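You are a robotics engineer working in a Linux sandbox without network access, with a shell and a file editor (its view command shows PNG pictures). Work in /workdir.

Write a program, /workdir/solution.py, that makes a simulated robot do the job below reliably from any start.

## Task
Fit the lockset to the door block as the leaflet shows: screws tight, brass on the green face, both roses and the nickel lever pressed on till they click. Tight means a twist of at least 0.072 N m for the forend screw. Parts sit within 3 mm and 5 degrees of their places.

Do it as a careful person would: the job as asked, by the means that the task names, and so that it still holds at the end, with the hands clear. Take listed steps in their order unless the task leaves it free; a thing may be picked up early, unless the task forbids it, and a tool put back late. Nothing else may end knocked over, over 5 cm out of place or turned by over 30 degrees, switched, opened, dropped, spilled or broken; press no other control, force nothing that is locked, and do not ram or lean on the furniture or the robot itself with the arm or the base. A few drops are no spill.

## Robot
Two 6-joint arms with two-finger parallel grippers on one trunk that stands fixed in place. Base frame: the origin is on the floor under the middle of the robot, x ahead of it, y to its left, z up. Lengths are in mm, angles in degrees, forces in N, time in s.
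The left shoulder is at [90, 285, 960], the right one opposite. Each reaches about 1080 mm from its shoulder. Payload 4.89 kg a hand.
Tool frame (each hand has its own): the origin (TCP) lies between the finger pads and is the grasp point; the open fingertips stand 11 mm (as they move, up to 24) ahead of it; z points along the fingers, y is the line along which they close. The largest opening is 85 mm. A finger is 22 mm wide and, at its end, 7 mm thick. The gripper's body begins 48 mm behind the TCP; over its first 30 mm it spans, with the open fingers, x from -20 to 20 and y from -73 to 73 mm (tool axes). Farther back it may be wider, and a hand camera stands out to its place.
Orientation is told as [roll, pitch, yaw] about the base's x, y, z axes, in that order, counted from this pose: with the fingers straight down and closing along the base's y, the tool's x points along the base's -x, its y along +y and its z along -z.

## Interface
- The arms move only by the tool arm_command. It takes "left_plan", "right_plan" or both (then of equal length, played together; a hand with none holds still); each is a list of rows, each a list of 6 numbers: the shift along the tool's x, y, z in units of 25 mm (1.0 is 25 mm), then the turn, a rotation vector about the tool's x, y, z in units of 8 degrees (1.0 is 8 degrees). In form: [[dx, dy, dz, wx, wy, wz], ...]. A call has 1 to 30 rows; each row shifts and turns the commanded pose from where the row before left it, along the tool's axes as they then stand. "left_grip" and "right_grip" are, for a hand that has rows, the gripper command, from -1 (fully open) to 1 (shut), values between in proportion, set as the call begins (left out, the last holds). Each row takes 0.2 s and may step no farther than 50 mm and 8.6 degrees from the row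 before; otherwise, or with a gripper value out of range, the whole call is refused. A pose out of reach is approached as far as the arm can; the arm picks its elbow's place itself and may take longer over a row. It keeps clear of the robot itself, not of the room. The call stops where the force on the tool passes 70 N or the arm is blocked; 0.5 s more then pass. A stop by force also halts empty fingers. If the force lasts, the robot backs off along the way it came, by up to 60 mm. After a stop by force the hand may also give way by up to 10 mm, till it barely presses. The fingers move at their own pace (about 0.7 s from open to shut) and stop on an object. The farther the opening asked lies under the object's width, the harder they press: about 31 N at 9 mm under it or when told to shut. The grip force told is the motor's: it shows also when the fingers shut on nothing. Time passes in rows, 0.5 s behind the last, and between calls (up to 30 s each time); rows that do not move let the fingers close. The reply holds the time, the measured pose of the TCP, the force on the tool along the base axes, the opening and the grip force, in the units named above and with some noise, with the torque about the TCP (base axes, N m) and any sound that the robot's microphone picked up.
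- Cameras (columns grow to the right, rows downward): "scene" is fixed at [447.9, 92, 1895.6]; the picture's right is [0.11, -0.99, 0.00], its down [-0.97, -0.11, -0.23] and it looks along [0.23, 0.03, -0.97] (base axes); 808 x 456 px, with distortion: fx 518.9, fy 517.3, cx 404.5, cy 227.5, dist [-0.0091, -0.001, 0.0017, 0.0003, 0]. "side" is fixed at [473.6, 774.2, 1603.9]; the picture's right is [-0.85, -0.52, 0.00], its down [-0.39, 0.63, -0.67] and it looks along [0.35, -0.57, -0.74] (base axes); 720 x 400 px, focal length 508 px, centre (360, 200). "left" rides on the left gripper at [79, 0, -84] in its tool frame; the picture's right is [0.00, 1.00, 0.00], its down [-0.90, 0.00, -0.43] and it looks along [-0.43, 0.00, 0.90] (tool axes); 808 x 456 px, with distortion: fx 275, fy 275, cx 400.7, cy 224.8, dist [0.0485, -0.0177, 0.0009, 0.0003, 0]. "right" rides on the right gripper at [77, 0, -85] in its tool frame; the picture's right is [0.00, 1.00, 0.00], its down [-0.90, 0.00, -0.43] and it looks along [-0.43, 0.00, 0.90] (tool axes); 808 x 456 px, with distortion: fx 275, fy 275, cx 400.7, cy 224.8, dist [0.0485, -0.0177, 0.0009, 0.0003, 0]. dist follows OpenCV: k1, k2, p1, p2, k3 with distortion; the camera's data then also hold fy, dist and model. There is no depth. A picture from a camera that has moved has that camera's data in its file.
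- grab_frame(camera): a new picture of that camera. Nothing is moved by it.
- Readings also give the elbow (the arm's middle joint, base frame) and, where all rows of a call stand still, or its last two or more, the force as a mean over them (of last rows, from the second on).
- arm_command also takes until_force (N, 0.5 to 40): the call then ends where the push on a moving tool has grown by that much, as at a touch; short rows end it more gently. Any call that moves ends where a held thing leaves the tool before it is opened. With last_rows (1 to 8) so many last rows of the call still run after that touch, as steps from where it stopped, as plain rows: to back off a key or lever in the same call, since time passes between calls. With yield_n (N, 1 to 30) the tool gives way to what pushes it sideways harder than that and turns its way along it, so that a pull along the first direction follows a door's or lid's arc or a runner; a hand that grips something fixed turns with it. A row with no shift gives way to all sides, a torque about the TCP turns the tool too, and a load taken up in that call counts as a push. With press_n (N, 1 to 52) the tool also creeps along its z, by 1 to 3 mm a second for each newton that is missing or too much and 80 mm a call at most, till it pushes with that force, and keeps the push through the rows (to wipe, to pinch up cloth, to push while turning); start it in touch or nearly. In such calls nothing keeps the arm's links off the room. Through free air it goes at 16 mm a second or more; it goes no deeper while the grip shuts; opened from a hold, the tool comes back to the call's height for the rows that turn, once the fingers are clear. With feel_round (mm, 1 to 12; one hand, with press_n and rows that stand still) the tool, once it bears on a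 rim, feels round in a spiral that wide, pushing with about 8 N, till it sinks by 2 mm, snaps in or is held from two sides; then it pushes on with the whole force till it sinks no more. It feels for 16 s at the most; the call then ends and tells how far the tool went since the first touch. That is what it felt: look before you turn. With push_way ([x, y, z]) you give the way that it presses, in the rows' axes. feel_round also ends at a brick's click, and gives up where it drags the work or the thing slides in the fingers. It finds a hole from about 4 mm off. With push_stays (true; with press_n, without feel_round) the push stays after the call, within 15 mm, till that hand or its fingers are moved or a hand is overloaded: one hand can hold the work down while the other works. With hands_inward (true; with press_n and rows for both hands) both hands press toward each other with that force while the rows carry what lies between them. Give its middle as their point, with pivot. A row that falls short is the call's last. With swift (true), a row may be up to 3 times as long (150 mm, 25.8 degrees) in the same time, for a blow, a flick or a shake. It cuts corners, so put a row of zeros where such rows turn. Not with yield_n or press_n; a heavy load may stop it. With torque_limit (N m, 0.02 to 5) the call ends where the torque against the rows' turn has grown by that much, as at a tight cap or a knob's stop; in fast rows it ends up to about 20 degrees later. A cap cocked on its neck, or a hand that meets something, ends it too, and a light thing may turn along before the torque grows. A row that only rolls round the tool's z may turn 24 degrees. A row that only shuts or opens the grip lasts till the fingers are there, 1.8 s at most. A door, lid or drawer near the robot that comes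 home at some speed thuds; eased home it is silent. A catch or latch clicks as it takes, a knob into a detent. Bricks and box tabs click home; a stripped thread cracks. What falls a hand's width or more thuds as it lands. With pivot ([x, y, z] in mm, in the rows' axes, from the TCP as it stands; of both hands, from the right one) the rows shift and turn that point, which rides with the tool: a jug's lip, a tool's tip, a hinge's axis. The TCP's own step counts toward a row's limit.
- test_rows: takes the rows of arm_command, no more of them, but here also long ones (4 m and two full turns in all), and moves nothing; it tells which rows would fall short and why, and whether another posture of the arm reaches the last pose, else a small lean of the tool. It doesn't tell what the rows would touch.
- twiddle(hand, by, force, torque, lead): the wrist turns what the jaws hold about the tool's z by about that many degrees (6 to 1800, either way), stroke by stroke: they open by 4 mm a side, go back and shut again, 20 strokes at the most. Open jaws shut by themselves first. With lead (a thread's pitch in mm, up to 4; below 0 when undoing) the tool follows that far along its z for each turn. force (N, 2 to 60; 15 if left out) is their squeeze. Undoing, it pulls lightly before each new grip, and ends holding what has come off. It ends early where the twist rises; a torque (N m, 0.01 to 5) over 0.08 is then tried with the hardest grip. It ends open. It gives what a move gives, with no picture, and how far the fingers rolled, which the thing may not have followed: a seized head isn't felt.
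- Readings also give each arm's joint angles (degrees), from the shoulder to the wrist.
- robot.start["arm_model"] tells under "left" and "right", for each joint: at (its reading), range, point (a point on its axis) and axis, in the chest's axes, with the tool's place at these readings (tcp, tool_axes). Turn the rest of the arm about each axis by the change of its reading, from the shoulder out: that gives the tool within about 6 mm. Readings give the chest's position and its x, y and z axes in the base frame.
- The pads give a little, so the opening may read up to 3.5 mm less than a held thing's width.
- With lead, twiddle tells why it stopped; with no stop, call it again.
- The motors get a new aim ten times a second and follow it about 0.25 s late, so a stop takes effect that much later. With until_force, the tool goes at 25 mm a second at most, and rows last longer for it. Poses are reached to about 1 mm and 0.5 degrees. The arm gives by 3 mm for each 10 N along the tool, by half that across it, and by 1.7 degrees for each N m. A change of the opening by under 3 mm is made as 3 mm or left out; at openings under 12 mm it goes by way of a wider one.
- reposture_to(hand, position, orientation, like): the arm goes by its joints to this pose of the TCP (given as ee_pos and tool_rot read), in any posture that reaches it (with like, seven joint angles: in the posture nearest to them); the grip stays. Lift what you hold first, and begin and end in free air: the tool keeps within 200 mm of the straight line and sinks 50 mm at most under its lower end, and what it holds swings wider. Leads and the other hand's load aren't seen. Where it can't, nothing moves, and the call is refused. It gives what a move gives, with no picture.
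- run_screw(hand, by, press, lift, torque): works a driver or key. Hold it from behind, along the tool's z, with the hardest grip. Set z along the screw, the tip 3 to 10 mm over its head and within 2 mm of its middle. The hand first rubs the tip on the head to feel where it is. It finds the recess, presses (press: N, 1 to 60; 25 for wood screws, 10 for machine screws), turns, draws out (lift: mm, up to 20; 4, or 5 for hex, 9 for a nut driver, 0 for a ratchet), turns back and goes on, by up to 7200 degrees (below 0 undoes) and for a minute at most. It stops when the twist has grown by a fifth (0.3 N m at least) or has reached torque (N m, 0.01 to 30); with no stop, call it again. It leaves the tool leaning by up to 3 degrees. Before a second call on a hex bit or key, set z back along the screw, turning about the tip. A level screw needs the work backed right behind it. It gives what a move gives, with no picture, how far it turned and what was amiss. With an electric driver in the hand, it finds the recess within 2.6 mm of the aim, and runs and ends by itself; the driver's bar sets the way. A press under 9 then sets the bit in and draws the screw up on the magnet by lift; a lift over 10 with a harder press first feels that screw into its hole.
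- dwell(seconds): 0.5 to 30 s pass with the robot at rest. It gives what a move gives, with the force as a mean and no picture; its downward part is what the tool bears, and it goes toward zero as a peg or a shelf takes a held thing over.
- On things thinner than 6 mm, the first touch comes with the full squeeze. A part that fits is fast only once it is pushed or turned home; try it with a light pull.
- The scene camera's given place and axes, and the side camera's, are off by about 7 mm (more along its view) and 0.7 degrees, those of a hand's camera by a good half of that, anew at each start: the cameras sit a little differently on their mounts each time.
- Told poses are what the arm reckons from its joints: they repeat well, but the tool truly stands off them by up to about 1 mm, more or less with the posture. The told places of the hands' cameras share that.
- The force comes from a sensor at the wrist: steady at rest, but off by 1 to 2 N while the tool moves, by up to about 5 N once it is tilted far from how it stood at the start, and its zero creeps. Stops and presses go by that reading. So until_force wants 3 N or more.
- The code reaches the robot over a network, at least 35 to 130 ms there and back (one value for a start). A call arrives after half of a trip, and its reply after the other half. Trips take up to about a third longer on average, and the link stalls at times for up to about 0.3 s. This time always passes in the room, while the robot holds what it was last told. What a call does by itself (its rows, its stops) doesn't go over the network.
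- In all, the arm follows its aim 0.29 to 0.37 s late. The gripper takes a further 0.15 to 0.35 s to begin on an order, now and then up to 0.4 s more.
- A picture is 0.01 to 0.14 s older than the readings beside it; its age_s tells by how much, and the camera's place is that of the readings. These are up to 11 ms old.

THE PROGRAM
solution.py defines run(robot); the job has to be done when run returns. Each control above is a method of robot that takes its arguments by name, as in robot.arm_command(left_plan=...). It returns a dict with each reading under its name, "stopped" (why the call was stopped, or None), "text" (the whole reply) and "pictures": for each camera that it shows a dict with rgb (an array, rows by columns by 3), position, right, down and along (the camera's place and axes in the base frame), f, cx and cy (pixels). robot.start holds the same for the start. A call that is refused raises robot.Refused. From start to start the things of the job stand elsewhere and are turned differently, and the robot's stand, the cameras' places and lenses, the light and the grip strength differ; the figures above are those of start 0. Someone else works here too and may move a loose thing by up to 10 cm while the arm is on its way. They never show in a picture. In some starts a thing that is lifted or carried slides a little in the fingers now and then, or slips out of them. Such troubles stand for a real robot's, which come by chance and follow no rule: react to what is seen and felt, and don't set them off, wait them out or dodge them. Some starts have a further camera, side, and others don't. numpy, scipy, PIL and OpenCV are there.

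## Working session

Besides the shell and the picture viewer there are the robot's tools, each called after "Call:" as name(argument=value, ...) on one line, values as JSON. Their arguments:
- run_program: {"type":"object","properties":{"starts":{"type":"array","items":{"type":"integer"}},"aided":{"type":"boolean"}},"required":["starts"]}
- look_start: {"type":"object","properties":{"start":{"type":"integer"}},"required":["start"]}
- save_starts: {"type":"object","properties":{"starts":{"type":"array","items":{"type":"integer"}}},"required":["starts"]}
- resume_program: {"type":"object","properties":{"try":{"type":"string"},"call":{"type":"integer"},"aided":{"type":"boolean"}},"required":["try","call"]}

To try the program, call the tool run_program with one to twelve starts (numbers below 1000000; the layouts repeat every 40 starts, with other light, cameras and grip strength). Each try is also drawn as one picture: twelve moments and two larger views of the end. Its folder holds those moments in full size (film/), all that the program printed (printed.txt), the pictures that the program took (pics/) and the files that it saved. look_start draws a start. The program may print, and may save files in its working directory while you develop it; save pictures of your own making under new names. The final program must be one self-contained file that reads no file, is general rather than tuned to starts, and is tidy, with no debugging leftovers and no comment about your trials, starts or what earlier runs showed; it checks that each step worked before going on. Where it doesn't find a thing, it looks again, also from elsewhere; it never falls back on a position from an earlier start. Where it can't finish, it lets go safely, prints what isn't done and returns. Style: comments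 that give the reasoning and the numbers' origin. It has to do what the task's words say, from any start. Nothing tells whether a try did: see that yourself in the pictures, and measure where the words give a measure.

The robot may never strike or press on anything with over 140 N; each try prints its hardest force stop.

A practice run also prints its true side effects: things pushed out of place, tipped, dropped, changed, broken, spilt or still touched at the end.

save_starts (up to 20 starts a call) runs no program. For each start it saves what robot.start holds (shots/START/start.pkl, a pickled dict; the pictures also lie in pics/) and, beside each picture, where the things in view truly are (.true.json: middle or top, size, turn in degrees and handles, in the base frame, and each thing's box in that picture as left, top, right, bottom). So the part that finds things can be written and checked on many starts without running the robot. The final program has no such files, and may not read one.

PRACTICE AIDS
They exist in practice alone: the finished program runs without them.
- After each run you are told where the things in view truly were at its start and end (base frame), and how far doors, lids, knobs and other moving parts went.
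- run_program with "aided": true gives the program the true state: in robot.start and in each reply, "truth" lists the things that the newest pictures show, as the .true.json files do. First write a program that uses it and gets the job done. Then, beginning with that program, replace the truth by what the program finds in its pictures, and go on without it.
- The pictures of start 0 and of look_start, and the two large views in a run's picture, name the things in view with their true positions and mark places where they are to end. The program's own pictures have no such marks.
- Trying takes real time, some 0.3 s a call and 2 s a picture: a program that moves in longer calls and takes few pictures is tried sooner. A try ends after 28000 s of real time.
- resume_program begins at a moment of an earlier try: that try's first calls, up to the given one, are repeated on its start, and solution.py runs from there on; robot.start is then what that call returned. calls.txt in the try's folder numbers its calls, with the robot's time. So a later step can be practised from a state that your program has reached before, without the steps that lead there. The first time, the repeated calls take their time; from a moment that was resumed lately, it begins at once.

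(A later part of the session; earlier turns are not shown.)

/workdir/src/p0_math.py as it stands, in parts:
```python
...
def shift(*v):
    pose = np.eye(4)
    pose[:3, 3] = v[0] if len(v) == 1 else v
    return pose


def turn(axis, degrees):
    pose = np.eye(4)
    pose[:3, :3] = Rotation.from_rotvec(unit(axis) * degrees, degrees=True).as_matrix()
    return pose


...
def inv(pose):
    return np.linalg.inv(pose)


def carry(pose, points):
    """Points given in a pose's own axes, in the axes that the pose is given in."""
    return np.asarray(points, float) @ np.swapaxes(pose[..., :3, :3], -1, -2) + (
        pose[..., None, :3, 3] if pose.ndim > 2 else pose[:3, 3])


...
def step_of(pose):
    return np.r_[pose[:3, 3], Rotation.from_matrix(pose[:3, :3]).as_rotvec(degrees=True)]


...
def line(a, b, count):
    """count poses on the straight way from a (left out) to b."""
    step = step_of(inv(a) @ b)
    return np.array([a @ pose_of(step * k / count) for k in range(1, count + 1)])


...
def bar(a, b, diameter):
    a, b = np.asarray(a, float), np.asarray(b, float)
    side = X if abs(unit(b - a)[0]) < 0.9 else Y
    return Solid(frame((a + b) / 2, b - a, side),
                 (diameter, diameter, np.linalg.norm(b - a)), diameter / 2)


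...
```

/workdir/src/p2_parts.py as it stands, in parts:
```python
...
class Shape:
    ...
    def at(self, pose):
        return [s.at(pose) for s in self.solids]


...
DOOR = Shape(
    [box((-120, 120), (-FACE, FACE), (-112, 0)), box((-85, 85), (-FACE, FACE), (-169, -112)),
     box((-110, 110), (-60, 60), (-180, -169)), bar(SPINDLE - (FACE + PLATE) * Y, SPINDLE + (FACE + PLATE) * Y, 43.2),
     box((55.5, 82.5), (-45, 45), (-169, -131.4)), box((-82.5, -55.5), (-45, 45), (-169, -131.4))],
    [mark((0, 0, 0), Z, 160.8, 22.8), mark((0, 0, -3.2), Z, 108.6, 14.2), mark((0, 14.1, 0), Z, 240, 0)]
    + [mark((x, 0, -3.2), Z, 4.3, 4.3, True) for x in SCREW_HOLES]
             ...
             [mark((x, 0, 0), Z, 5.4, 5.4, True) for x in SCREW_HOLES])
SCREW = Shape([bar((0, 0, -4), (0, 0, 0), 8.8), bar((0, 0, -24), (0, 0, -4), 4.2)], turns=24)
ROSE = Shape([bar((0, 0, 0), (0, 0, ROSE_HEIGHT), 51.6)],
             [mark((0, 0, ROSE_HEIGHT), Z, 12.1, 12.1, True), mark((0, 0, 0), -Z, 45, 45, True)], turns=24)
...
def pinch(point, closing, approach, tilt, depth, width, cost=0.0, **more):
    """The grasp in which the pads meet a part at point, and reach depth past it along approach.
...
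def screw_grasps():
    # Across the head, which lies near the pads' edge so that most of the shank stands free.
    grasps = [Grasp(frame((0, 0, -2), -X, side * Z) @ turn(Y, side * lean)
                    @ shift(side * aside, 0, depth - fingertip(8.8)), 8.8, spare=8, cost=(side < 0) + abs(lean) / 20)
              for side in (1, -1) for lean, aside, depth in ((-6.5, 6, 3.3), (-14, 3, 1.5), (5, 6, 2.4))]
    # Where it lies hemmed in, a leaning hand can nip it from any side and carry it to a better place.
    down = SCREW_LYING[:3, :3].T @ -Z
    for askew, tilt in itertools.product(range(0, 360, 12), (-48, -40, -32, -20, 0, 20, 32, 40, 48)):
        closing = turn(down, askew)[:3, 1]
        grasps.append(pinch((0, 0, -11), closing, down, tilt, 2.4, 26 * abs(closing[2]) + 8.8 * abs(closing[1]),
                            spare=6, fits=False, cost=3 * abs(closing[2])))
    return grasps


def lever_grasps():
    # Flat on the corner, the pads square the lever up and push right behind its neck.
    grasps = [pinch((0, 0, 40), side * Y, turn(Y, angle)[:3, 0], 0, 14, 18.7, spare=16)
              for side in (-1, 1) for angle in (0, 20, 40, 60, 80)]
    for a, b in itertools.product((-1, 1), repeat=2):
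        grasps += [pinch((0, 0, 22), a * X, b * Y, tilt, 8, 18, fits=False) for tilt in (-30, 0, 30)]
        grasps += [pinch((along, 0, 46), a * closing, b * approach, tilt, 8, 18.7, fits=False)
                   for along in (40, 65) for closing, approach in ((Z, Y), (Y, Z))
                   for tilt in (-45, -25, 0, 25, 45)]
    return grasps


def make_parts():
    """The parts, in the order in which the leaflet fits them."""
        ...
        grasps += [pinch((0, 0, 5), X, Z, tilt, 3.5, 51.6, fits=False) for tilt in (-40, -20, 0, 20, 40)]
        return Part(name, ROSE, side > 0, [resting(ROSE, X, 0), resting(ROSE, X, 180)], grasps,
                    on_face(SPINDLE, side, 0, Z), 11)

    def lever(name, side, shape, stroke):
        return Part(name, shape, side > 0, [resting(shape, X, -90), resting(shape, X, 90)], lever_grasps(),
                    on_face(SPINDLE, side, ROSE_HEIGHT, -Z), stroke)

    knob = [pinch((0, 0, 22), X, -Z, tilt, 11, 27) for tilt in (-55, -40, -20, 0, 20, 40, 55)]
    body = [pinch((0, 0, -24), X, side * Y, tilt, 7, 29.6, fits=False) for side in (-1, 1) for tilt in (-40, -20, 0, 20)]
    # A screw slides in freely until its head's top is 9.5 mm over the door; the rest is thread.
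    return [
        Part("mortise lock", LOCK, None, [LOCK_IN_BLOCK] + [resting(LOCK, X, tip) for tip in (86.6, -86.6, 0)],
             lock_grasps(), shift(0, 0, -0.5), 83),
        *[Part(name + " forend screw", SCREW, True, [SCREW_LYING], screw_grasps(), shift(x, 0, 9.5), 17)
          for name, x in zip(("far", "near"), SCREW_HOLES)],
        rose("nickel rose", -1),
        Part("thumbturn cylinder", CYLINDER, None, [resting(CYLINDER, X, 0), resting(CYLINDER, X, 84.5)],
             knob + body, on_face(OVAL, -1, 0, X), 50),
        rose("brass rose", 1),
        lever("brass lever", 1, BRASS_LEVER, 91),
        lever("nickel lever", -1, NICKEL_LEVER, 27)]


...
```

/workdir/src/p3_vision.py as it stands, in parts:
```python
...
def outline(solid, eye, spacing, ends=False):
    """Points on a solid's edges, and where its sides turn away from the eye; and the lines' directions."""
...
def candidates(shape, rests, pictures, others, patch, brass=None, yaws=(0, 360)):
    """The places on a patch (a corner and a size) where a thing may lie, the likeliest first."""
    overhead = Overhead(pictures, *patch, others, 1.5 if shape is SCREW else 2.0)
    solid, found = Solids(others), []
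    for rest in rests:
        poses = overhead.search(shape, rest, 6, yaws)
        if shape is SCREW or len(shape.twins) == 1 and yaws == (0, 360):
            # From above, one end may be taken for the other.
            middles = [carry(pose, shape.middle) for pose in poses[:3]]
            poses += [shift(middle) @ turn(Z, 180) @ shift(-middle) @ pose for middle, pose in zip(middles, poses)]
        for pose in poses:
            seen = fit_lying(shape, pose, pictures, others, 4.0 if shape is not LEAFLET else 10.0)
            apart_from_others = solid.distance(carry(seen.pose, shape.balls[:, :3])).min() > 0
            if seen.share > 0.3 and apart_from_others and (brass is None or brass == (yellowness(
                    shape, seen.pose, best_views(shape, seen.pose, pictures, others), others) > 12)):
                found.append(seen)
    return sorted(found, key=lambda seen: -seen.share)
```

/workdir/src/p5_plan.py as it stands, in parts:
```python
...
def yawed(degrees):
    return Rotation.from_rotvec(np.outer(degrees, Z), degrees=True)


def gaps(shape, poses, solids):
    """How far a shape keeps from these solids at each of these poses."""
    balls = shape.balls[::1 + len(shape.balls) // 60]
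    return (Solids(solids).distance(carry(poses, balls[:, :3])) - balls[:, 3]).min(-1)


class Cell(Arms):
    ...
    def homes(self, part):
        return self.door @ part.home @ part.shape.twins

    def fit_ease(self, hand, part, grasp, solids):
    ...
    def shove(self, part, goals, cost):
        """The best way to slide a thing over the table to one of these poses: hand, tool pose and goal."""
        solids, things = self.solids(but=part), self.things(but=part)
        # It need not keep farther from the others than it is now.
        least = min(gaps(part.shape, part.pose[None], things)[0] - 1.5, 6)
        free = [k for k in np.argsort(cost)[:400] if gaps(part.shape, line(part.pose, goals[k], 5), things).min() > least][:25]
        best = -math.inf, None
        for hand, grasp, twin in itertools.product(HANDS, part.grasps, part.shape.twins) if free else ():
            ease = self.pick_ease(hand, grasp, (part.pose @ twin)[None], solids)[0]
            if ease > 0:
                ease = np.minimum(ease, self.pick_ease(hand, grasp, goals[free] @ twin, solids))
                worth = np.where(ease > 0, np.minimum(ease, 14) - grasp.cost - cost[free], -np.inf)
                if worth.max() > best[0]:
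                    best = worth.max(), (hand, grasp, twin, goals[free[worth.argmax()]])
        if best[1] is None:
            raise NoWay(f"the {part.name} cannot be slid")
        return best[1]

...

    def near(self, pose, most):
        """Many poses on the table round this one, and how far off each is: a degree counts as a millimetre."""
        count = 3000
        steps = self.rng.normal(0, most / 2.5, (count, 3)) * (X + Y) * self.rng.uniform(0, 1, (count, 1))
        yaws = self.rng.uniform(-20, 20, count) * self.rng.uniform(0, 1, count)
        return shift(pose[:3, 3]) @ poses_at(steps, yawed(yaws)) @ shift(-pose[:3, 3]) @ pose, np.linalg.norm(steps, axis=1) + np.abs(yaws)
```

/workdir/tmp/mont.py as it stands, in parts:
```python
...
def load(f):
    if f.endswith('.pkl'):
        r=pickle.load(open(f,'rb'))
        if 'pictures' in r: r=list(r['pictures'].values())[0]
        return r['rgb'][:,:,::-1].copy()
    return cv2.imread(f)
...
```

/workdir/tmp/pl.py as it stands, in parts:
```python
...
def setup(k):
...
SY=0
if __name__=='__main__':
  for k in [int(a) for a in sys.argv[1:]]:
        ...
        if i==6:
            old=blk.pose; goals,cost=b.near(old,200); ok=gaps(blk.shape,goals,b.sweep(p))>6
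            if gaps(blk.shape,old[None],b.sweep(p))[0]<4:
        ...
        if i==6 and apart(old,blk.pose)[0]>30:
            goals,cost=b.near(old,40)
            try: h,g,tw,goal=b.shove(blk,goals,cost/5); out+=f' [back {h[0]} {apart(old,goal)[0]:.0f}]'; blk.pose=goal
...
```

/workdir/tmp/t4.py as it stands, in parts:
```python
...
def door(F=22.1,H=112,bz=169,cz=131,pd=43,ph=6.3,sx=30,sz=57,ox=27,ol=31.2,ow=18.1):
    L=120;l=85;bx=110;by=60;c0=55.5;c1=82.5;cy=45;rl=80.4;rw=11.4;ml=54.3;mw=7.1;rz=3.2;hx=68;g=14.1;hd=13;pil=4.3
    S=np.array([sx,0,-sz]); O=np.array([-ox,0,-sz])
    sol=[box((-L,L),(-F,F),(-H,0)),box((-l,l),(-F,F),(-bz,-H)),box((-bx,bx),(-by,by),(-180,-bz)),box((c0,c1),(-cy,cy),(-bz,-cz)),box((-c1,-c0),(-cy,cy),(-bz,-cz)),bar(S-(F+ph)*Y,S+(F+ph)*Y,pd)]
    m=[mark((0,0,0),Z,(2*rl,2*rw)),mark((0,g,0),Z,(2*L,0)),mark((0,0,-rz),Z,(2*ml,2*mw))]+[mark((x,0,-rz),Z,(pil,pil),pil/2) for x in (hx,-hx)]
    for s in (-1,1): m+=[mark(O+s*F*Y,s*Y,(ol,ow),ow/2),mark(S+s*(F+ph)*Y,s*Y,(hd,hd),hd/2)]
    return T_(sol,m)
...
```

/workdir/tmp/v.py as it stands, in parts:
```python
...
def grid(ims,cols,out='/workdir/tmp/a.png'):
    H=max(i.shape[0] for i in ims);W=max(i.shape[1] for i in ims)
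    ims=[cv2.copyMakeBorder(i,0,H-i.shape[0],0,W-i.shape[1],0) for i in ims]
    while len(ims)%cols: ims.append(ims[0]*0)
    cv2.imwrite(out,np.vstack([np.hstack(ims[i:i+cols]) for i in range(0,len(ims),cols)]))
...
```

```bash
cd /workdir/src; python - <<'E'
s=open('p2_parts.py').read()
s=s.replace("range(0, 360, 12), (-48","range(0, 360, 8), (-48")
s=s.replace("bar((0, 0, -24), (0, 0, -4), 4.2)], turns=24)","bar((0, 0, -24), (0, 0, -4), 4.2)])")
open('p2_parts.py','w').write(s)
s=open('p5_plan.py').read()
s=s.replace('''        return self.door @ part.home @ part.shape.twins
''','''        """The poses at which a part is equally at home; a screw may go in turned any way, as a rose may."""
        return self.door @ part.home @ (ROSE if part.shape is SCREW else part.shape).twins
''')
open('p5_plan.py','w').write(s)
s=open('p3_vision.py').read()
s=s.replace("if shape is SCREW or len(shape.twins) == 1 and yaws == (0, 360):","if len(shape.twins) == 1 and yaws == (0, 360):")
open('p3_vision.py','w').write(s)
E
cd ../tmp; python - <<'E'
import pickle
from v import *
L=pickle.load(open('layouts.pkl','rb')); L[22]=(shift(720,-20,900),L[22][1]); pickle.dump(L,open('layouts.pkl','wb'))
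E
export OMP_NUM_THREADS=1 OPENBLAS_NUM_THREADS=1; (timeout 550 python pl.py $(seq 0 19) > o1 2>&1 &); timeout 550 python pl.py $(seq 20 39) > o2 2>&1; sleep 8; cat o1 o2
```

```text
0: 0l22 1r15 2l2 3r21p22 4r21 5l21p22 [blk l 29,1] 6lrl0 7lr10 P22,22 2s
1: 0l22 1r3 2l16 3r21p22 4r21 5l13p22 [blk l 33,2] 6lr11 [back l 0] 7rlr1 P22,22 3s
2: 0l22 1l6 2r10 3r21p22 4r21 5l21p22 [blk l 30,0] 6lrl0 7lr10 P22,22 3s
3: 0l22 1r5 2r15 3l10p22 4r21 5l21p22 [blk l 8,1] 6lrl1 7lr11 P22,22 3s
4: 0l22 1NONE(285) 2l15 3r21p22 4r21 5l21p22 [blk l 25,0] 6lrl1 7rlr1 P22,22 3s
5: 0l22 1r5 2l10 3l10p22 4r21 5l21p22 [blk l 7,1] 6lrl1 7lr10 P22,22 3s
6: 0l22 1NONE(259) 2l15 3r21p22 4r21 5l21p22 [blk l 23,0] 6lrl0 7rlr0 P21,22 3s
7: 0l22 1NONE(1) 2l15 3r21p22 4r21 5l21p22 [blk l 30,0] 6lrl0 7lr11 P21,22 3s
8: 0l22 1NONE(21) 2r5 3r21p22 4r21 5l21p22 [blk l 25,0] 6lrl-1 7rlr0 P22,22 3s
9: 0l22 1l6 2r15 3r21p22 4r21 5l21p22 [blk l 17,1] 6lrl1 7lr9 P22,22 2s
10: 0l22 1r10 2r15 3r21p22 4r21 5l21p22 [blk l 6,6] 6lrl1 7rlr0 P21,22 2s
11: 0l22 1r10 2l15 3r21p22 4r21 5l21p22 [blk l 30,0] 6lrl1 7rlr1 P22,22 3s
12: 0l22 1r10 2r15 3r21p22 4r21 5l21p22 [blk l 41,1] 6lrl1 [back l 2] 7rlr0 P22,22 3s
13: 0l22 1NONE(60) 2l4 3r21p22 4r21 5l21p22 [blk l 13,0] 6lrl0 7rlr0 P22,22 3s
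14: 0l22 1NONE(12) 2l12 3r21p22 4r21 5l21p22 [blk l 36,1] 6lrl0 [back l 0] 7rlr0 P22,22 3s
15: 0l22 1l16 2l15 3l21p22 4NONE(0) 5l22p22 [blk l 58,0] 6lrl0 [back NOWAY] 7lr-5 P22,22 3s
16: 0l22 1l8 2NONE(174) 3r21p22 4r21 5l21p22 [blk l 55,1] 6lrl0 [back l 0] 7rlr0 P22,22 4s
17: 0l22 1NONE(11) 2r15 3r21p22 4r21 5l21p22 [blk l 36,1] 6rl10 [back l 0] 7rlr1 P22,22 3s
18: 0l22 1l17 2l0 3l21p22 4l21 5l5p22 [blk l 75,2] 6lrl-8 [back l 2] 7lr11 P22,22 2s
19: 0l22 1r13 2r15 3r21p22 4r21 5l21p22 [blk l 10,3] 6lrl1 7lr10 P22,22 3s
20: 0l22 1NONE(135) 2r15 3r21p22 4r21 5l21p22 6rl11 7lr10 P22,22 3s
21: 0l22 1r7 2l10 3r21p22 4r21 5l21p22 [blk l 47,1] 6rl10 [back l 0] 7rlr0 P22,22 3s
22: 0l22 1NONE(35) 2NONE(0) 3r21p22 4lr9 5l21p22 6lr5 7rlr1 P22,22 2s
23: 0l22 1NONE(5) 2l15 3r21p22 4r21 5l21p22 [blk l 21,1] 6lrl0 7rlr0 P22,22 2s
24: 0l22 1NONE(201) 2r17 3l21p22 4l21 5l21p22 [blk l 82,2] 6lrl1 [back l 0] 7lr11 P22,21 3s
25: 0l22 1r13 2l7 3r21p22 4r21 5l21p22 [blk l 18,0] 6lrl1 7lr11 P22,22 2s
26: 0l22 1l12 2NONE(261) 3r21p22 4r15 5l21p22 [blk l 36,1] 6lrl0 [back l 0] 7rlr0 P22,22 3s
27: 0l22 1l6 2r10 3l21p22 4r21 5l21p22 6lrl1 7lr9 P22,22 2s
28: 0l22 1l5 2NONE(44) 3l21p22 4r21 5l22p22 [blk l 13,0] 6lrl0 7lr11 P22,22 2s
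29: 0l22 1NONE(6) 2l10 3l1p22 4NONE(4) 5l21p22 [blk l 33,2] 6lrl1 [back l 0] 7rlr2 P22,22 3s
30: 0l22 1l9 2l15 3r21p22 4r21 5l21p22 [blk l 14,1] 6lrl0 7lr10 P22,22 2s
31: 0l22 1l-1 2r17 3l21p22 4r21 5l21p22 [blk l 44,0] 6lrl1 [back l 0] 7lr10 P22,21 3s
32: 0l22 1NONE(148) 2l18 3l16p22 4lrl-1 5l22p22 [blk l 66,1] 6lrl0 [back NOWAY] 7lr11 P22,22 3s
33: 0l22 1NONE(18) 2l10 3r21p22 4r21 5l21p22 [blk l 72,3] 6lrl0 [back NOWAY] 7lr4 P21,22 3s
34: 0l14 1NONE(86) 2l13 3l21p22 4l8 5l7p22 [blk l 30,1] 6NONE(18) 7lr11 P22,22 2s
35: 0l22 1l15 2NONE(4) 3l21p22 4r22 5l4p22 [blk l 33,0] 6lrl-19 [back l 0] 7lr12 P22,22 3s
36: 0l22 1l9 2l15 3r21p22 4NONE(0) 5l21p22 [blk l 41,1] 6lrl0 [back l 0] 7rlr0 P22,22 3s
37: 0l22 1r15 2r17 3l21p22 4r21 5l21p22 [blk l 76,1] 6lrl1 [back l 0] 7rlr1 P22,21 3s
38: 0l22 1NONE(152) 2r17 3r21p22 4r21 5l21p22 [blk l 26,0] 6lrl0 7lr11 P22,22 3s
39: 0l22 1NONE(34) 2r15 3r21p22 4r21 5l21p22 6lr4 7rlr1 P22,22 2s
```

```bash
cd /workdir/tmp; cat > map.py <<'E'
from pl import *
def top(b,extra=(),tag=''):
    im=np.full((330,520,3),255,np.uint8)
    def px(p): p=carry(inv(b.door),p); return np.int32(np.c_[260-p[:,1]/2,210-p[:,0]/2])
    def dr(sol,c):
        for s in sol: cv2.polylines(im,[cv2.convexHull(px(outline(s,1e5*Z,3.0,True)[0]))],True,c,1)
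    dr(DOOR.at(b.door),(0,128,0))
    for p in b.parts+b.furniture:
        if p.pose is not None: dr(p.shape.at(p.pose),(0,150,200) if p.brass else (0,0,0))
    dr(extra,(0,0,255)); cv2.putText(im,f'{tag} door {np.round(step_of(b.door)[[0,1,5]])}',(3,320),0,0.5,(255,0,255),1)
    return im
if __name__=='__main__': grid([top(setup(int(k)),tag=k) for k in sys.argv[1:]],3)
E
python map.py 15 22 29 32 33 34 35 36 18
```

```text
(no output)
```

View /workdir/tmp/a.png

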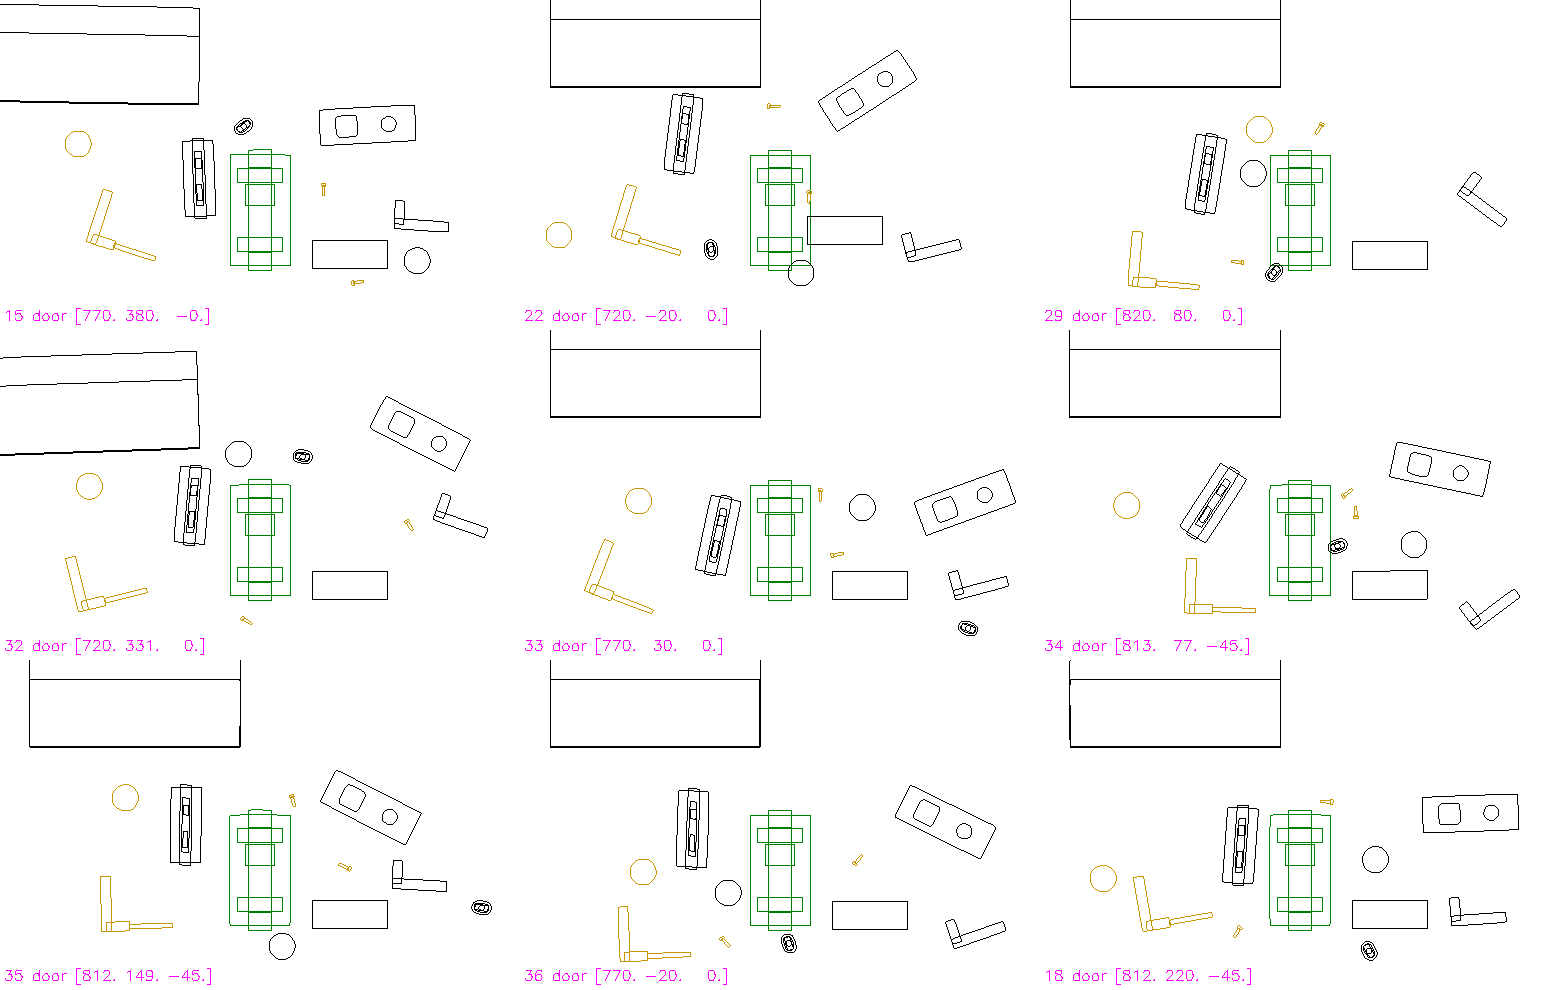

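```bash
cd /workdir/src; python - <<'E'
s=open('p2_parts.py').read()
s=s.replace('''              for side in (-1, 1) for angle in (0, 20, 40, 60, 80)]
''','''              for side in (-1, 1) for angle in (-18, 0, 20, 40, 60, 80)]
    # By the neck alone, the hand may lean along the door.
    grasps += [pinch((0, 0, 24), side * turn(Z, angle)[:3, 1], turn(Z, angle)[:3, 0], 0, 10, 18, cost=3)
               for side in (-1, 1) for angle in (-40, -22, 22, 40)]
''')
old=s[s.index("    knob = [pinch"):s.index("    # A screw slides in freely")]
s=s.replace(old,'')
s=s.replace("knob + body,","cylinder_grasps(),")
s=s.replace('''def lever_grasps''','''def cylinder_grasps():
    tilts = (-70, -55, -40, -25, -12, 0, 12, 25, 40, 55, 70)
    grasps = [pinch((0, 0, 22), X, -Z, tilt, 10, 27) for tilt in tilts]
    grasps += [pinch((0, 0, 21), Y, -Z, tilt, 9, 10, cost=2) for tilt in tilts]
    return grasps + [pinch((0, 0, -24), closing, side * approach, tilt, 7, width, fits=False)
                     for closing, approach, width in ((X, Y, 29.6), (Y, X, 16.6))
                     for side in (-1, 1) for tilt in (-40, -20, 0, 20, 40)]


def lever_grasps''')
open('p2_parts.py','w').write(s)
s=open('p5_plan.py').read()
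s=s.replace('''        free = [k for k in np.argsort(cost)[:400] if gaps(part.shape, line(part.pose, goals[k], 5), things).min() > least][:25]
''','''        free = [k for k in np.argsort(cost)[:600] if gaps(part.shape, line(part.pose, goals[k], 5), things).min() > least]
        free = free[:15] + free[15::1 + len(free) // 50]
''')
s=s.replace('''        steps = self.rng.normal(0, most / 2.5, (count, 3)) * (X + Y) * self.rng.uniform(0, 1, (count, 1))
''','''        steps = yawed(self.rng.uniform(0, 360, count)).apply(np.outer(self.rng.uniform(0, most, count), X))
''')
s=s.replace('''    def near(self, pose, most):
        """Many poses on the table round this one, and how far off each is: a degree counts as a millimetre."""
        count = 3000
''','''    def near(self, pose, most, count):
        """Many poses on the table round this one, and how far off each is: a degree counts as a millimetre."""
''')
open('p5_plan.py','w').write(s)
E
cd ../tmp; sed -i 's/b.near(old,200)/b.near(old,160,3000)/; s/b.near(old,40)/b.near(old,38,600)/; s/\[0\]>30/[0]>40/; /if k==22/d' pl.py; python - <<'E'
import pickle
from v import *
L=pickle.load(open('layouts.pkl','rb')); L[22]=(shift(720,30,900),L[22][1]); pickle.dump(L,open('layouts.pkl','wb'))
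print([(p.name,len(p.grasps)) for p in make_parts()])
E
export OMP_NUM_THREADS=1 OPENBLAS_NUM_THREADS=1; (timeout 550 python pl.py $(seq 0 19) > o1 2>&1 &); timeout 550 python pl.py $(seq 20 39) > o2 2>&1; sleep 12; cat o1 o2 | sed 's/ 1[^ ]* 2[^ ]*//'
```

```text
[('mortise lock', 22), ('far forend screw', 411), ('near forend screw', 411), ('nickel rose', 12), ('thumbturn cylinder', 42), ('brass rose', 12), ('brass lever', 99), ('nickel lever', 108)]
0: 0l22 3r21p22 4r21 5l21p22 [blk l 29,1] 6lrl0 7lr10 P22,22 3s
1: 0l22 3r21p22 4r21 5l13p22 [blk l 35,0] 6lr11 7rlr1 P22,22 3s
2: 0l22 3r21p22 4r21 5l21p22 [blk l 33,3] 6lrl0 7lr10 P22,22 3s
3: 0l22 3l10p22 4r21 5l21p22 [blk l 7,2] 6lr7 7lr11 P22,22 3s
4: 0l22 3r21p22 4r21 5l21p22 [blk l 25,1] 6lrl1 7rlr1 P22,22 4s
5: 0l22 3l10p22 4r21 5l21p22 [blk l 9,0] 6lr7 7lr10 P22,22 3s
6: 0l22 3r21p22 4r21 5l21p22 [blk l 24,1] 6lr7 7rlr0 P21,22 4s
7: 0l22 3r21p22 4r21 5l21p22 [blk l 30,0] 6lr7 7lr11 P21,22 3s
8: 0l22 3r21p22 4r21 5l21p22 [blk l 25,1] 6lrl-1 7rlr0 P22,22 4s
9: 0l22 3r21p22 4r21 5l21p22 [blk l 17,1] 6lrl1 7lr9 P22,22 3s
10: 0l22 3r21p22 4r21 5l21p22 [blk l 12,0] 6lr7 7rlr0 P21,22 3s
11: 0l22 3r21p22 4r21 5l21p22 [blk l 30,0] 6lr7 7rlr1 P22,22 3s
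12: 0l22 3r21p22 4r21 5l21p22 [blk l 40,1] 6lr7 7rlr0 P22,22 3s
13: 0l22 3r21p22 4r21 5l21p22 [blk l 11,4] 6lr7 7rlr0 P22,22 3s
14: 0l22 3r21p22 4r21 5l21p22 [blk l 35,2] 6lr7 7rlr0 P22,22 3s
15: 0l22 3l21p22 4lrl-14 5l22p22 [blk l 58,1] 6lrl0 [back l 7] 7lr-5 P22,22 3s
16: 0l22 3r21p22 4r21 5l21p22 [blk l 56,1] 6lr7 [back l 0] 7rlr0 P22,22 4s
17: 0l22 3r21p22 4r21 5l21p22 [blk l 35,2] 6rl10 7rlr1 P22,22 3s
18: 0l22 3l21p22 4l21 5l5p22 [blk l 73,2] 6lrl-3 [back l 38] 7lr11 P22,22 2s
19: 0l22 3r21p22 4r21 5l21p22 [blk l 12,0] 6lrl1 7lr10 P22,22 3s
20: 0l22 3r21p22 4r21 5l21p22 6rl11 7lr10 P22,22 3s
21: 0l22 3r21p22 4r21 5l21p22 [blk l 47,0] 6rl10 [back l 0] 7rlr0 P22,22 4s
22: 0l22 3r21p22 4r12 5l21p22 6lr7 7lr11 P22,22 2s
23: 0l22 3r21p22 4r21 5l21p22 [blk l 21,1] 6lr6 7rlr0 P22,22 3s
24: 0l22 3l21p22 4l21 5l21p22 [blk l 85,1] 6lrl1 [back l 0] 7lr11 P22,21 4s
25: 0l22 3r21p22 4r21 5l21p22 [blk l 19,1] 6lrl1 7lr11 P22,22 2s
26: 0l22 3r21p22 4r15 5l21p22 [blk l 35,2] 6lr7 7rlr0 P22,22 3s
27: 0l22 3l21p22 4r21 5l21p22 6lr7 7lr9 P22,22 2s
28: 0l22 3l21p22 4r21 5l22p22 [blk l 12,0] 6lrl0 7lr11 P22,22 3s
29: 0l22 3l1p22 4l2 5l21p22 [blk l 32,0] 6lrl1 7rlr2 P22,22 3s
30: 0l22 3r21p22 4r21 5l21p22 [blk l 14,1] 6lrl0 7lr10 P22,22 3s
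31: 0l22 3l21p22 4r21 5l21p22 [blk l 45,0] 6lrl1 [back l 0] 7lr10 P22,21 3s
32: 0l22 3l16p22 4l8 5l22p22 [blk l 69,8] 6lrl0 [back l 0] 7lr11 P22,22 4s
33: 0l22 3r21p22 4r21 5l21p22 [blk l 72,1] 6lr7 [back l 6] 7lr4 P21,22 4s
34: 0l14 3l21p22 4r11 5l7p22 [blk l 30,2] 6lrl-3 7lr11 P22,22 3s
35: 0l22 3l21p22 4r21 5l4p22 [blk l 31,0] 6lrl-3 7lr12 P22,22 3s
36: 0l22 3r21p22 4rlr-3 5l21p22 [blk l 40,1] 6lr7 7rlr0 P22,22 3s
37: 0l22 3l21p22 4r21 5l21p22 [blk l 75,1] 6lrl1 [back l 0] 7rlr1 P22,21 4s
38: 0l22 3r21p22 4r21 5l21p22 [blk l 28,0] 6lrl0 7lr11 P22,22 4s
39: 0l22 3r21p22 4r21 5l21p22 6lr7 7rlr1 P22,22 2s
```

```bash
cd /workdir; for k in 0 1 2 3 4 5 6 7 8 9; do echo "== $k"; cut -c1-230 runs/027_start$k/printed.txt | head -14; done | head -120; ls runs/027_start3; cat src/e_7.py
```

```text
== 0
MOVED {'name': 'nickel lever', 'centre': [690.0, -228.0, 729.0], 'size': [110.0, 19.0, 56.0], 'yaw': -52.0, 'tilt': 90, 'foot_top_z': [720.0, 739.0]} [{'name': 'nickel lever', 'centre': [633.0, -223.0, 729.0], 'size': [110.0, 19.0
brass lever grip 30.6 18.7
SLIP 0 [-1.7 -1.7 -0.4] 0.0 91 18.7 None None
== 1
nickel lever grip 32.8 18.9
brass lever grip 33.4 18.9
== 2
nickel lever grip 35.9 18.8
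SLIP 3 [-32.  -16.6 198.1] 235.0 131 0.0 stopped in row 3 (right hand): the held thing left the tool; the commanded pose is now the measured one thud
SLIP 4 [-7.2 -5.7 99.8] 239.0 90 0.0 None thud
SLIP 5 [-7.9 -6.2 20.1] 239.0 90 0.0 None thud
brass lever grip 35.7 18.8
SLIP 1 [-0.1 -0.5  4.3] 0.0 93 18.8 None thud
SLIP 2 [ 0.5 -0.4  3.8] 0.0 94 18.8 None thud
SLIP 3 [ 0.5 -0.3  3.7] 0.0 93 18.8 None thud
SLIP 4 [-0.1 -0.6  4.2] 0.0 94 18.8 None thud
SLIP 5 [ 0.6 -0.9  3.6] 0.0 94 18.8 None thud
== 3
nickel lever grip 35.9 18.8
brass lever grip 36.0 18.8
SLIP 1 [0.1 1.  3.6] 0.0 93 18.8 None None
SLIP 2 [-0.5  1.   7.8] 0.0 97 18.8 None None
SLIP 3 [-0.7  1.6  7.5] 0.0 97 18.8 None None
SLIP 4 [-0.2  1.4  8.3] 0.0 97 18.8 None None
SLIP 5 [0.1 1.  7.6] 0.0 97 18.8 None None
== 4
nickel lever grip 39.1 18.8
SLIP 1 [1.  0.9 1.4] 0.0 86 18.8 None None
SLIP 2 [0.8 0.2 1.5] 0.0 86 18.8 None None
SLIP 3 [0.6 0.7 0.8] 0.0 86 18.8 None None
SLIP 4 [0.5 0.1 1. ] 0.0 86 18.8 None None
SLIP 5 [0.4 0.2 1.4] 0.0 86 18.8 None None
brass lever grip 38.7 18.8
SLIP 2 [0.6 0.9 2.6] 0.0 92 18.8 None None
SLIP 3 [0.6 0.9 2.2] 0.0 92 18.8 None None
SLIP 4 [0.  1.1 2.2] 0.0 92 18.8 None None
SLIP 5 [-0.1  0.8  2.6] 0.0 93 18.8 None None
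== 5
nickel lever grip 42.6 18.8
brass lever grip 42.9 18.8
== 6
nickel lever grip 41.3 18.8
brass lever grip 41.5 18.8
== 7
MOVED {'name': 'nickel lever', 'centre': [659.0, -354.0, 729.0], 'size': [110.0, 19.0, 56.0], 'yaw': -83.0, 'tilt': 90, 'foot_top_z': [720.0, 739.0]} [{'name': 'nickel lever', 'centre': [711.0, -320.0, 729.0], 'size': [110.0, 19.0
brass lever grip 38.4 18.9
== 8
nickel lever grip 36.5 18.8
SLIP 1 [-11.7 -85.5 177.4] 3.0 90 0.0 stopped in row 5 (right hand): the held thing left the tool; the commanded pose is now the measured one thud
SLIP 2 [-26.1 -26.2 220.3] 3.0 90 0.0 None thud
SLIP 3 [-12.4 -83.6 220.7] 3.0 90 0.0 None thud
SLIP 4 [-13.  -84.   99.7] 3.0 90 0.0 None thud
SLIP 5 [-12.4 -84.4  20.5] 3.0 90 0.0 None thud
brass lever grip 36.7 18.8
== 9
nickel lever grip 39.4 18.8
brass lever grip 39.2 18.8
calls.txt
film
film.png
pics
printed.txt
solution.py
survey.pkl
SURVEY=[((690,450),0,-15),((790,470),-80,-12),((790,290),70,0),((690,130),-10,-15),((770,170),-70,-10)]
def survey_pose(h,xy,yaw,tilt):
    T=frame((*xy,1050),-Z,-X)@turn(Z,-yaw)@turn(Y,tilt)
    return T if h=='left' else MIRROR@T@MIRROR
def run(robot):
    b=Ex(robot); b.parts=[]; b.fixtures=[box((520,1500),(-1000,1000),(720,990))]
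    out=[]; truth={}
    for h in HANDS:
        b.move(OTHER[h],PARKED[OTHER[h]])
        for v in SURVEY:
            b.move(h,survey_pose(h,*v),85); r=b.call('grab_frame',camera=h); out.append((h,r['pictures'][h],b.tool(h),b.joints(OTHER[h])))
            for t in r['truth']:
                if 'screw'!=t['name'][-5:] or all(np.linalg.norm(np.subtract(t['centre'],u['centre']))>3 for u in truth.get(t['name'],[])): truth[t['name']]=truth.get(t['name'],[])*(t['name']=='forend screw')+[t]
    pickle.dump((out,truth),open('survey.pkl','wb'))
    b.grip(h,0); print('grip',b.now[h+'_grip_force'])
```

```bash
cd /workdir/tmp; python - <<'E'
from v import *
L=pickle.load(open('layouts.pkl','rb'))
known={'mortise lock', 'brass lever', 'thumbturn cylinder', 'forend screw', 'brass rose', 'nickel rose', 'nickel lever', 'slotted block', 'drilled block', 'cross screwdriver', 'electric cross screwdriver', 'tool block','leaflet','electric cross screwdriver shaft'}
for k in range(40):
    D,T=L[k]
    e=[(n,np.round(carry(inv(D),t[0]['centre'])).tolist(),t[0].get('size')) for n,t in T.items() if n not in known and not n.startswith('way bar')]
    if e: print(k,e)
E
cat ../src/e_x.py | head -90
```

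```text
18 [('tape measure', [411.0, -470.0, -147.0], [72.0, 32.0, 67.0])]
34 [('tape measure', [410.0, -469.0, -147.0], [72.0, 32.0, 67.0])]
35 [('tape measure', [411.0, -471.0, -147.0], [72.0, 32.0, 67.0])]
np.set_printoptions(precision=1,suppress=True,linewidth=200)
import pickle,time
class Ex(Cell):
    def rep(s,h,tag,T=None):
        keys=('time','left_','right_','chest','left j','right j','pictures','truth')
        ex=' | '.join(l for l in s.now['text'].split('\n') if not l.startswith(keys))
        ex=ex.replace('the force on the tool changed by as much as was asked; the commanded pose now lies on the row\'s line, as far along as the tool got','TOUCH')
        print(tag,h[0],s.tool(h)[:3,3],'' if T is None else ('err',step_of(s.tool(h)@inv(T))[3:],s.tool(h)[:3,3]-T[:3,3]),'F',s.force(h),'op',s.opening(h),'t',s.now['time'],ex)
    def shot(s,cam,name):
        r=s.call('grab_frame',camera=cam); pickle.dump(r,open(name+'.pkl','wb'))
    def truth(s,*names):
        for t in s.now.get('truth',[]):
            if any(n in t['name'] for n in names): print('   TRUE',t['name'],t['centre'],t['yaw'],t['tilt'])
    def fine(s,h,T):
        s.straight(h,T,still=2)
        for i in range(2):
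            if apart(s.tool(h),T)[0]<0.25: break
            s.straight(h,T,still=2)
        s.rep(h,'fine',T)
def balls_of(solids,T): return np.concatenate([x.at(T).balls() for x in solids])
D0=shift(770.7,130.6,900)
def lever_pose(c,yaw,brass):
    hx=turn(Z,yaw)[:3,0]; oz=turn(Z,yaw+(90 if brass else -90))[:3,0]
    return frame([c[0],c[1],729.4],oz,hx)@shift(-45.5,0,15.5 if brass else -27.75)

def setup0(b,done=()):
    b.door=D0; b.fixtures=[x.at(D0) for x in LOCK]+[box((-75,75),(-30,30),(0,44)).at(shift(842,338,720)@turn(Z,11)),box((652,708),(-125,25),(720,738)),box((870,970),(-300,-90),(720,950)),box((1000,1200),(50,600),(720,1000))]
    P={'thumbturn cylinder':shift(620,72,766)@turn(Z,247),'brass rose':shift(661,219,720),'nickel rose':shift(882,12,720),'brass lever':lever_pose((664,379),12,1),'nickel lever':lever_pose((690,-228),-52,0)}
    for p in b.parts:
        p.pose=P[p.name]
        if p.name in done: p.pose=D0@p.home; p.fitted=True
    return {p.name:p for p in b.parts}
def show(ch):
    print('worth',ch[0])
    for h,g,P in ch[1] or []: print('  ',h,[np.array(x,float).tolist() for x in g.tag],P[:3,3],joints_for(h,P@g.pose))
def believe(b,p):
    c={'brass lever':(45.5,0,-15.5),'nickel lever':(45.5,0,27.75),'thumbturn cylinder':(0,0,-9)}.get(p.name,(0,0,5)); W=b.where(p)
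    print('   believed',carry(W,c),'x',W[:3,0].round(2).tolist(),'z',W[:3,2].round(2).tolist()); b.truth(p.name)
def take(b,p,h,g,P):
    T=P@g.pose; b.move(h,T@shift(0,0,-BACK),g.opening); b.straight(h,T@shift(0,0,-6)); b.fine(h,T); b.grip(h,0); b.rep(h,'grip')
    return inv(b.tool(h))@P
def fetch(b,p):
    ch=b.chain(p); show(ch); h,g,P=ch[1][0]
    if not p.hand:
        p.pose=take(b,p,h,g,P); p.hand,p.grasp=h,g; p.pose[1,3]=inv(g.pose)[1,3]
        b.straight(h,shift(0,0,40)@b.tool(h),still=3); b.rep(h,'lift'); b.shot(h,p.name.replace(' ','_')+'_up'); believe(b,p)
    for k,(h2,g2,Q) in enumerate(ch[1][1:]):
        b.move(h,Q@inv(p.pose)); b.rep(h,'offer'); b.shot(h,p.name.replace(' ','_')+'_offer%d'%k); believe(b,p)
        W=b.where(p); b.move(h2,W@g2.pose@shift(0,0,-BACK),g2.opening); b.shot(h2,p.name.replace(' ','_')+'_see%d'%k)
        new=take(b,p,h2,g2,W); b.rep(h,'giver'); b.grip(h,g.opening); b.straight(h,b.tool(h)@shift(0,0,-BACK)); b.rep(h,'off')
        p.hand,p.grasp,p.pose=h2,g2,new; h,g=h2,g2; b.shot(h,p.name.replace(' ','_')+'_got%d'%k); b.rep(h,'got'); believe(b,p)
def insert(b,p,force=6):
    h=p.hand; e=b.fit_ease(h,p,inv(p.pose),p.grasp.opening); G=b.door@p.home@p.twins[e.argmax()]; out=inv(p.pose)
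    b.move(h,G@shift(0,0,p.stroke+20)@out); b.fine(h,G@shift(0,0,p.stroke)@out); b.shot(h,p.name.replace(' ','_')+'_at'); believe(b,p)
    b.straight(h,G@shift(0,0,-4)@out,step=4,until_force=force); b.rep(h,'touch'); print('   rel',step_of(inv(G)@b.where(p))); b.shot(h,p.name.replace(' ','_')+'_touch'); believe(b,p)
    return G
def release(b,p,G):
    h=p.hand; b.grip(h,p.grasp.opening); b.straight(h,b.tool(h)@shift(0,0,-BACK)); p.hand=None; p.pose=G; p.fitted=True; b.rep(h,'released'); b.shot(h,p.name.replace(' ','_')+'_done'); b.truth(p.name)
```

```bash
cd /workdir/src; cat e_5.py e_6.py e_4.py; cut -c1-420 ../runs/026_start0/printed.txt | tail -22; grep -h "twiddle" ../dev/*.py | head; grep -h -i "rolled" ../runs/01[2345]_start0/printed.txt | cut -c1-400 | head -8
```

```text
def pusher(b,h,side):
    S=b.door@frame(SPINDLE+side*(FACE+ROSE+55.5)*Y,side*Y,Z)
    R=S@frame((0,0,0),-Z,-X)@turn(Y,45)
    if R[2,2]>0: R=S@frame((0,0,0),-Z,-X)@turn(Y,-45)
    for flip in (0,180):
        T=R@turn(Z,flip); c=carry(T,[[11,0,fingertip(0)],[-11,0,fingertip(0)]]); k=(c@S[:3,2]).argmin(); T=shift(S[:3,3]-c[k])@T
        print(joints_for(h,T))
        if leeway(joints_for(h,T))>10: return T,S[:3,2]
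def run(robot):
    b=Ex(robot); P=setup0(b,['nickel rose','brass rose','thumbturn cylinder','brass lever']); b.door=shift(770.5,130.6,900)
    p=P['nickel lever']; p.grasp=[g for g in p.grasps if g.fits and g.tag[1][1]<0 and g.tag[2][0]==0.8][0]; p.pose=inv(p.grasp.pose); h=p.hand='right'
    G=b.door@p.home
    b.play(h,[],still=4,press_n=12,feel_round=3,push_way=list(-p.pose[:3,2])); b.rep(h,'feel'); print('   rel',step_of(inv(G)@b.where(p)),b.force('left'))
    b.straight(h,shift(Y*25)@b.tool(h),step=3,until_force=10); b.rep(h,'on'); print('   rel',step_of(inv(G)@b.where(p)),b.force('left')); b.truth('lever')
    b.grip(h,35); b.straight(h,b.tool(h)@shift(0,0,-BACK)); p.hand=None; p.pose=G; p.fitted=True; b.shot(h,'rel'); b.truth('lever'); print(b.force('left'))
    TR,nr=pusher(b,'right',-1); b.move('right',shift(nr*20)@TR,0)
    b.straight('right',shift(-nr*10)@TR,step=3,until_force=3); b.rep('right','touch',TR); b.truth('lever'); print(b.force('left'))
    b.play(h,[],still=6,press_n=36,push_way=list(b.tool(h)[:3,:3].T@Y)); b.rep(h,'press',TR); print(b.force('left')); b.truth('lever')
    b.straight(h,shift(nr*30)@b.tool(h)); b.rep(h,'back',TR); print(b.force('left'))
    b.straight('left',shift(Y*30)@b.tool('left')); b.rep('left','back'); b.shot(h,'e'); b.truth('lever')
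def run(robot):
    b=Ex(robot)
    for k in range(14):
        for h,n in (('left',Y),('right',-Y)):
            if np.linalg.norm(b.force(h))<(40 if h=='left' else 26): b.play(h,line(b.tool(h),shift(-n*2)@b.tool(h),2),still=2); b.rep(h,'push')
        print([(t['name'][:6],t['centre']) for t in b.now['truth'] if 'lever' in t['name']])
        if min(np.linalg.norm(b.force(h)) for h in HANDS)>26: break
def run(robot):
    b=Ex(robot); P=setup0(b,['nickel rose','brass rose','thumbturn cylinder','brass lever']); b.door=shift(770.5,130.6,900)
    h='left'; b.straight(h,shift(0,-8,0)@b.tool(h),step=2,until_force=15); b.rep(h,'push'); b.truth('brass lever'); b.grip(h,35); b.straight(h,b.tool(h)@shift(0,0,-BACK)); b.shot(h,'bl_done'); b.truth('brass lever')
    p=P['nickel lever']; fetch(b,p); G=insert(b,p); h=p.hand
    for k in range(14):
        b.play(h,line(b.tool(h),shift(0,1.5,0)@b.tool(h),2),still=2); b.rep(h,'push'); print('   rel',step_of(inv(G)@b.where(p)))
        if k%3==2: b.shot('scene','s%d'%k); b.truth('lever')
   rel [ 0.4 -0.4  2.4  0.1 -1.  -0.2] [-2.9 38.9  2. ]
on r [800.2  49.9 851.1]  F [ 1.1  0.9 -1. ] op 18.7 t 523.2 stopped in row 3 (right hand): TOUCH
   rel [ 0.4 -0.3  2.4  0.  -1.1 -0.2] [-2.8 39.3  1.5]
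   TRUE brass lever [800.0, 146.0, 797.0] -151.0 90
   TRUE nickel lever [800.0, 67.0, 797.0] -137.0 90
   TRUE brass lever [800.0, 146.0, 797.0] -156.0 90
   TRUE nickel lever [800.0, 67.0, 797.0] -160.0 90
[-2.7 39.2  1.7]
[ 10.1  53.8  67.7 131.4  45.9 -75.9]
touch r [800.6  16.1 851.5] ('err', array([ 0.2,  0.1, -0. ]), array([ 0.1, -2.4, -0.5])) F [ 1.4  2.3 -0.9] op 0.0 t 530.2 stopped in row 8 (right hand): TOUCH
   TRUE brass lever [800.0, 147.0, 797.0] -161.0 90
   TRUE nickel lever [800.0, 67.0, 797.0] -160.0 90
[-3.  38.5  2.1]
press r [802.1  18.  852.6] ('err', array([-0.7,  0.2, -0.3]), array([ 1.6, -0.5,  0.6])) F [ -4.4 -35.6   0.3] op 0.0 t 532.1 heard: snap
[-5.1 40.5  1.1]
   TRUE brass lever [800.0, 147.0, 797.0] -153.0 90
   TRUE nickel lever [801.0, 69.0, 798.0] -151.0 90
back r [800.5   3.9 850.6] ('err', array([ 0.2,  0.4, -0.1]), array([  0. , -14.6,  -1.4])) F [ 1.8  2.9 -1.2] op 0.0 t 534.2 
[-2.7 38.7  1.7]
back l [801.  254.9 851.8]  F [-0.6 -0.3 -0.8] op 0.0 t 535.5 
   TRUE brass lever [800.0, 147.0, 797.0] -95.0 90
   TRUE nickel lever [801.0, 69.0, 797.0] -21.0 90
tw l [838.1 130.5 927.2] err [-0.3  0.1 -2.6] [   0.3    0.  -170. ] F [0.1, 0.3, -0.6] T [-0.04, 0.01, -0.01] op 14.3 0.0 t 150.0 fingers rolled: 881.0 | strokes: 7
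[-0.2, 0.4, -169.6] {'stopped': None, 'time': 150.0, 'fingers rolled': 881.0, 'strokes': 7}
tw l [838.4 130.8 925. ] err [ 0.   0.4 -4.8] [   0.2   -0.3 -160.2] F [0.0, 0.6, -0.5] T [-0.08, -0.02, 0.01] op 14.3 0.0 t 210.8 fingers rolled: 890.0 | strokes: 6
[0.0, 0.3, -159.8] {'stopped': None, 'time': 210.8, 'fingers rolled': 890.0, 'strokes': 6}
tw l [837.7 130.4 924. ] err [-0.7  0.  -5.8] [ 0.4 -0.9 23. ] F [0.3, 0.3, -0.3] T [-0.07, 0.04, 0.01] op 14.3 0.0 t 255.8 fingers rolled: 417.0 | strokes: 5 | stopped: the twist at the wrist rose to the torque asked for
[0.0, -0.8, 23.4] {'stopped': 'the twist at the wrist rose to the torque asked for', 'time': 255.8, 'fingers rolled': 417.0, 'strokes': 5}
tw l [837.8 130.6 924. ] err [-0.6  0.2 -5.8] [  0.5  -1.  -36.3] F [-0.2, 0.4, -0.3] T [-0.08, -0.03, -0.01] op 14.8 0.2 t 271.5 fingers rolled: 42.0 | strokes: 2 | stopped: the twist at the wrist rose to the torque asked for
[0.6, -0.6, -35.9] {'stopped': 'the twist at the wrist rose to the torque asked for', 'time': 271.5, 'fingers rolled': 42.0, 'strokes': 2}
```

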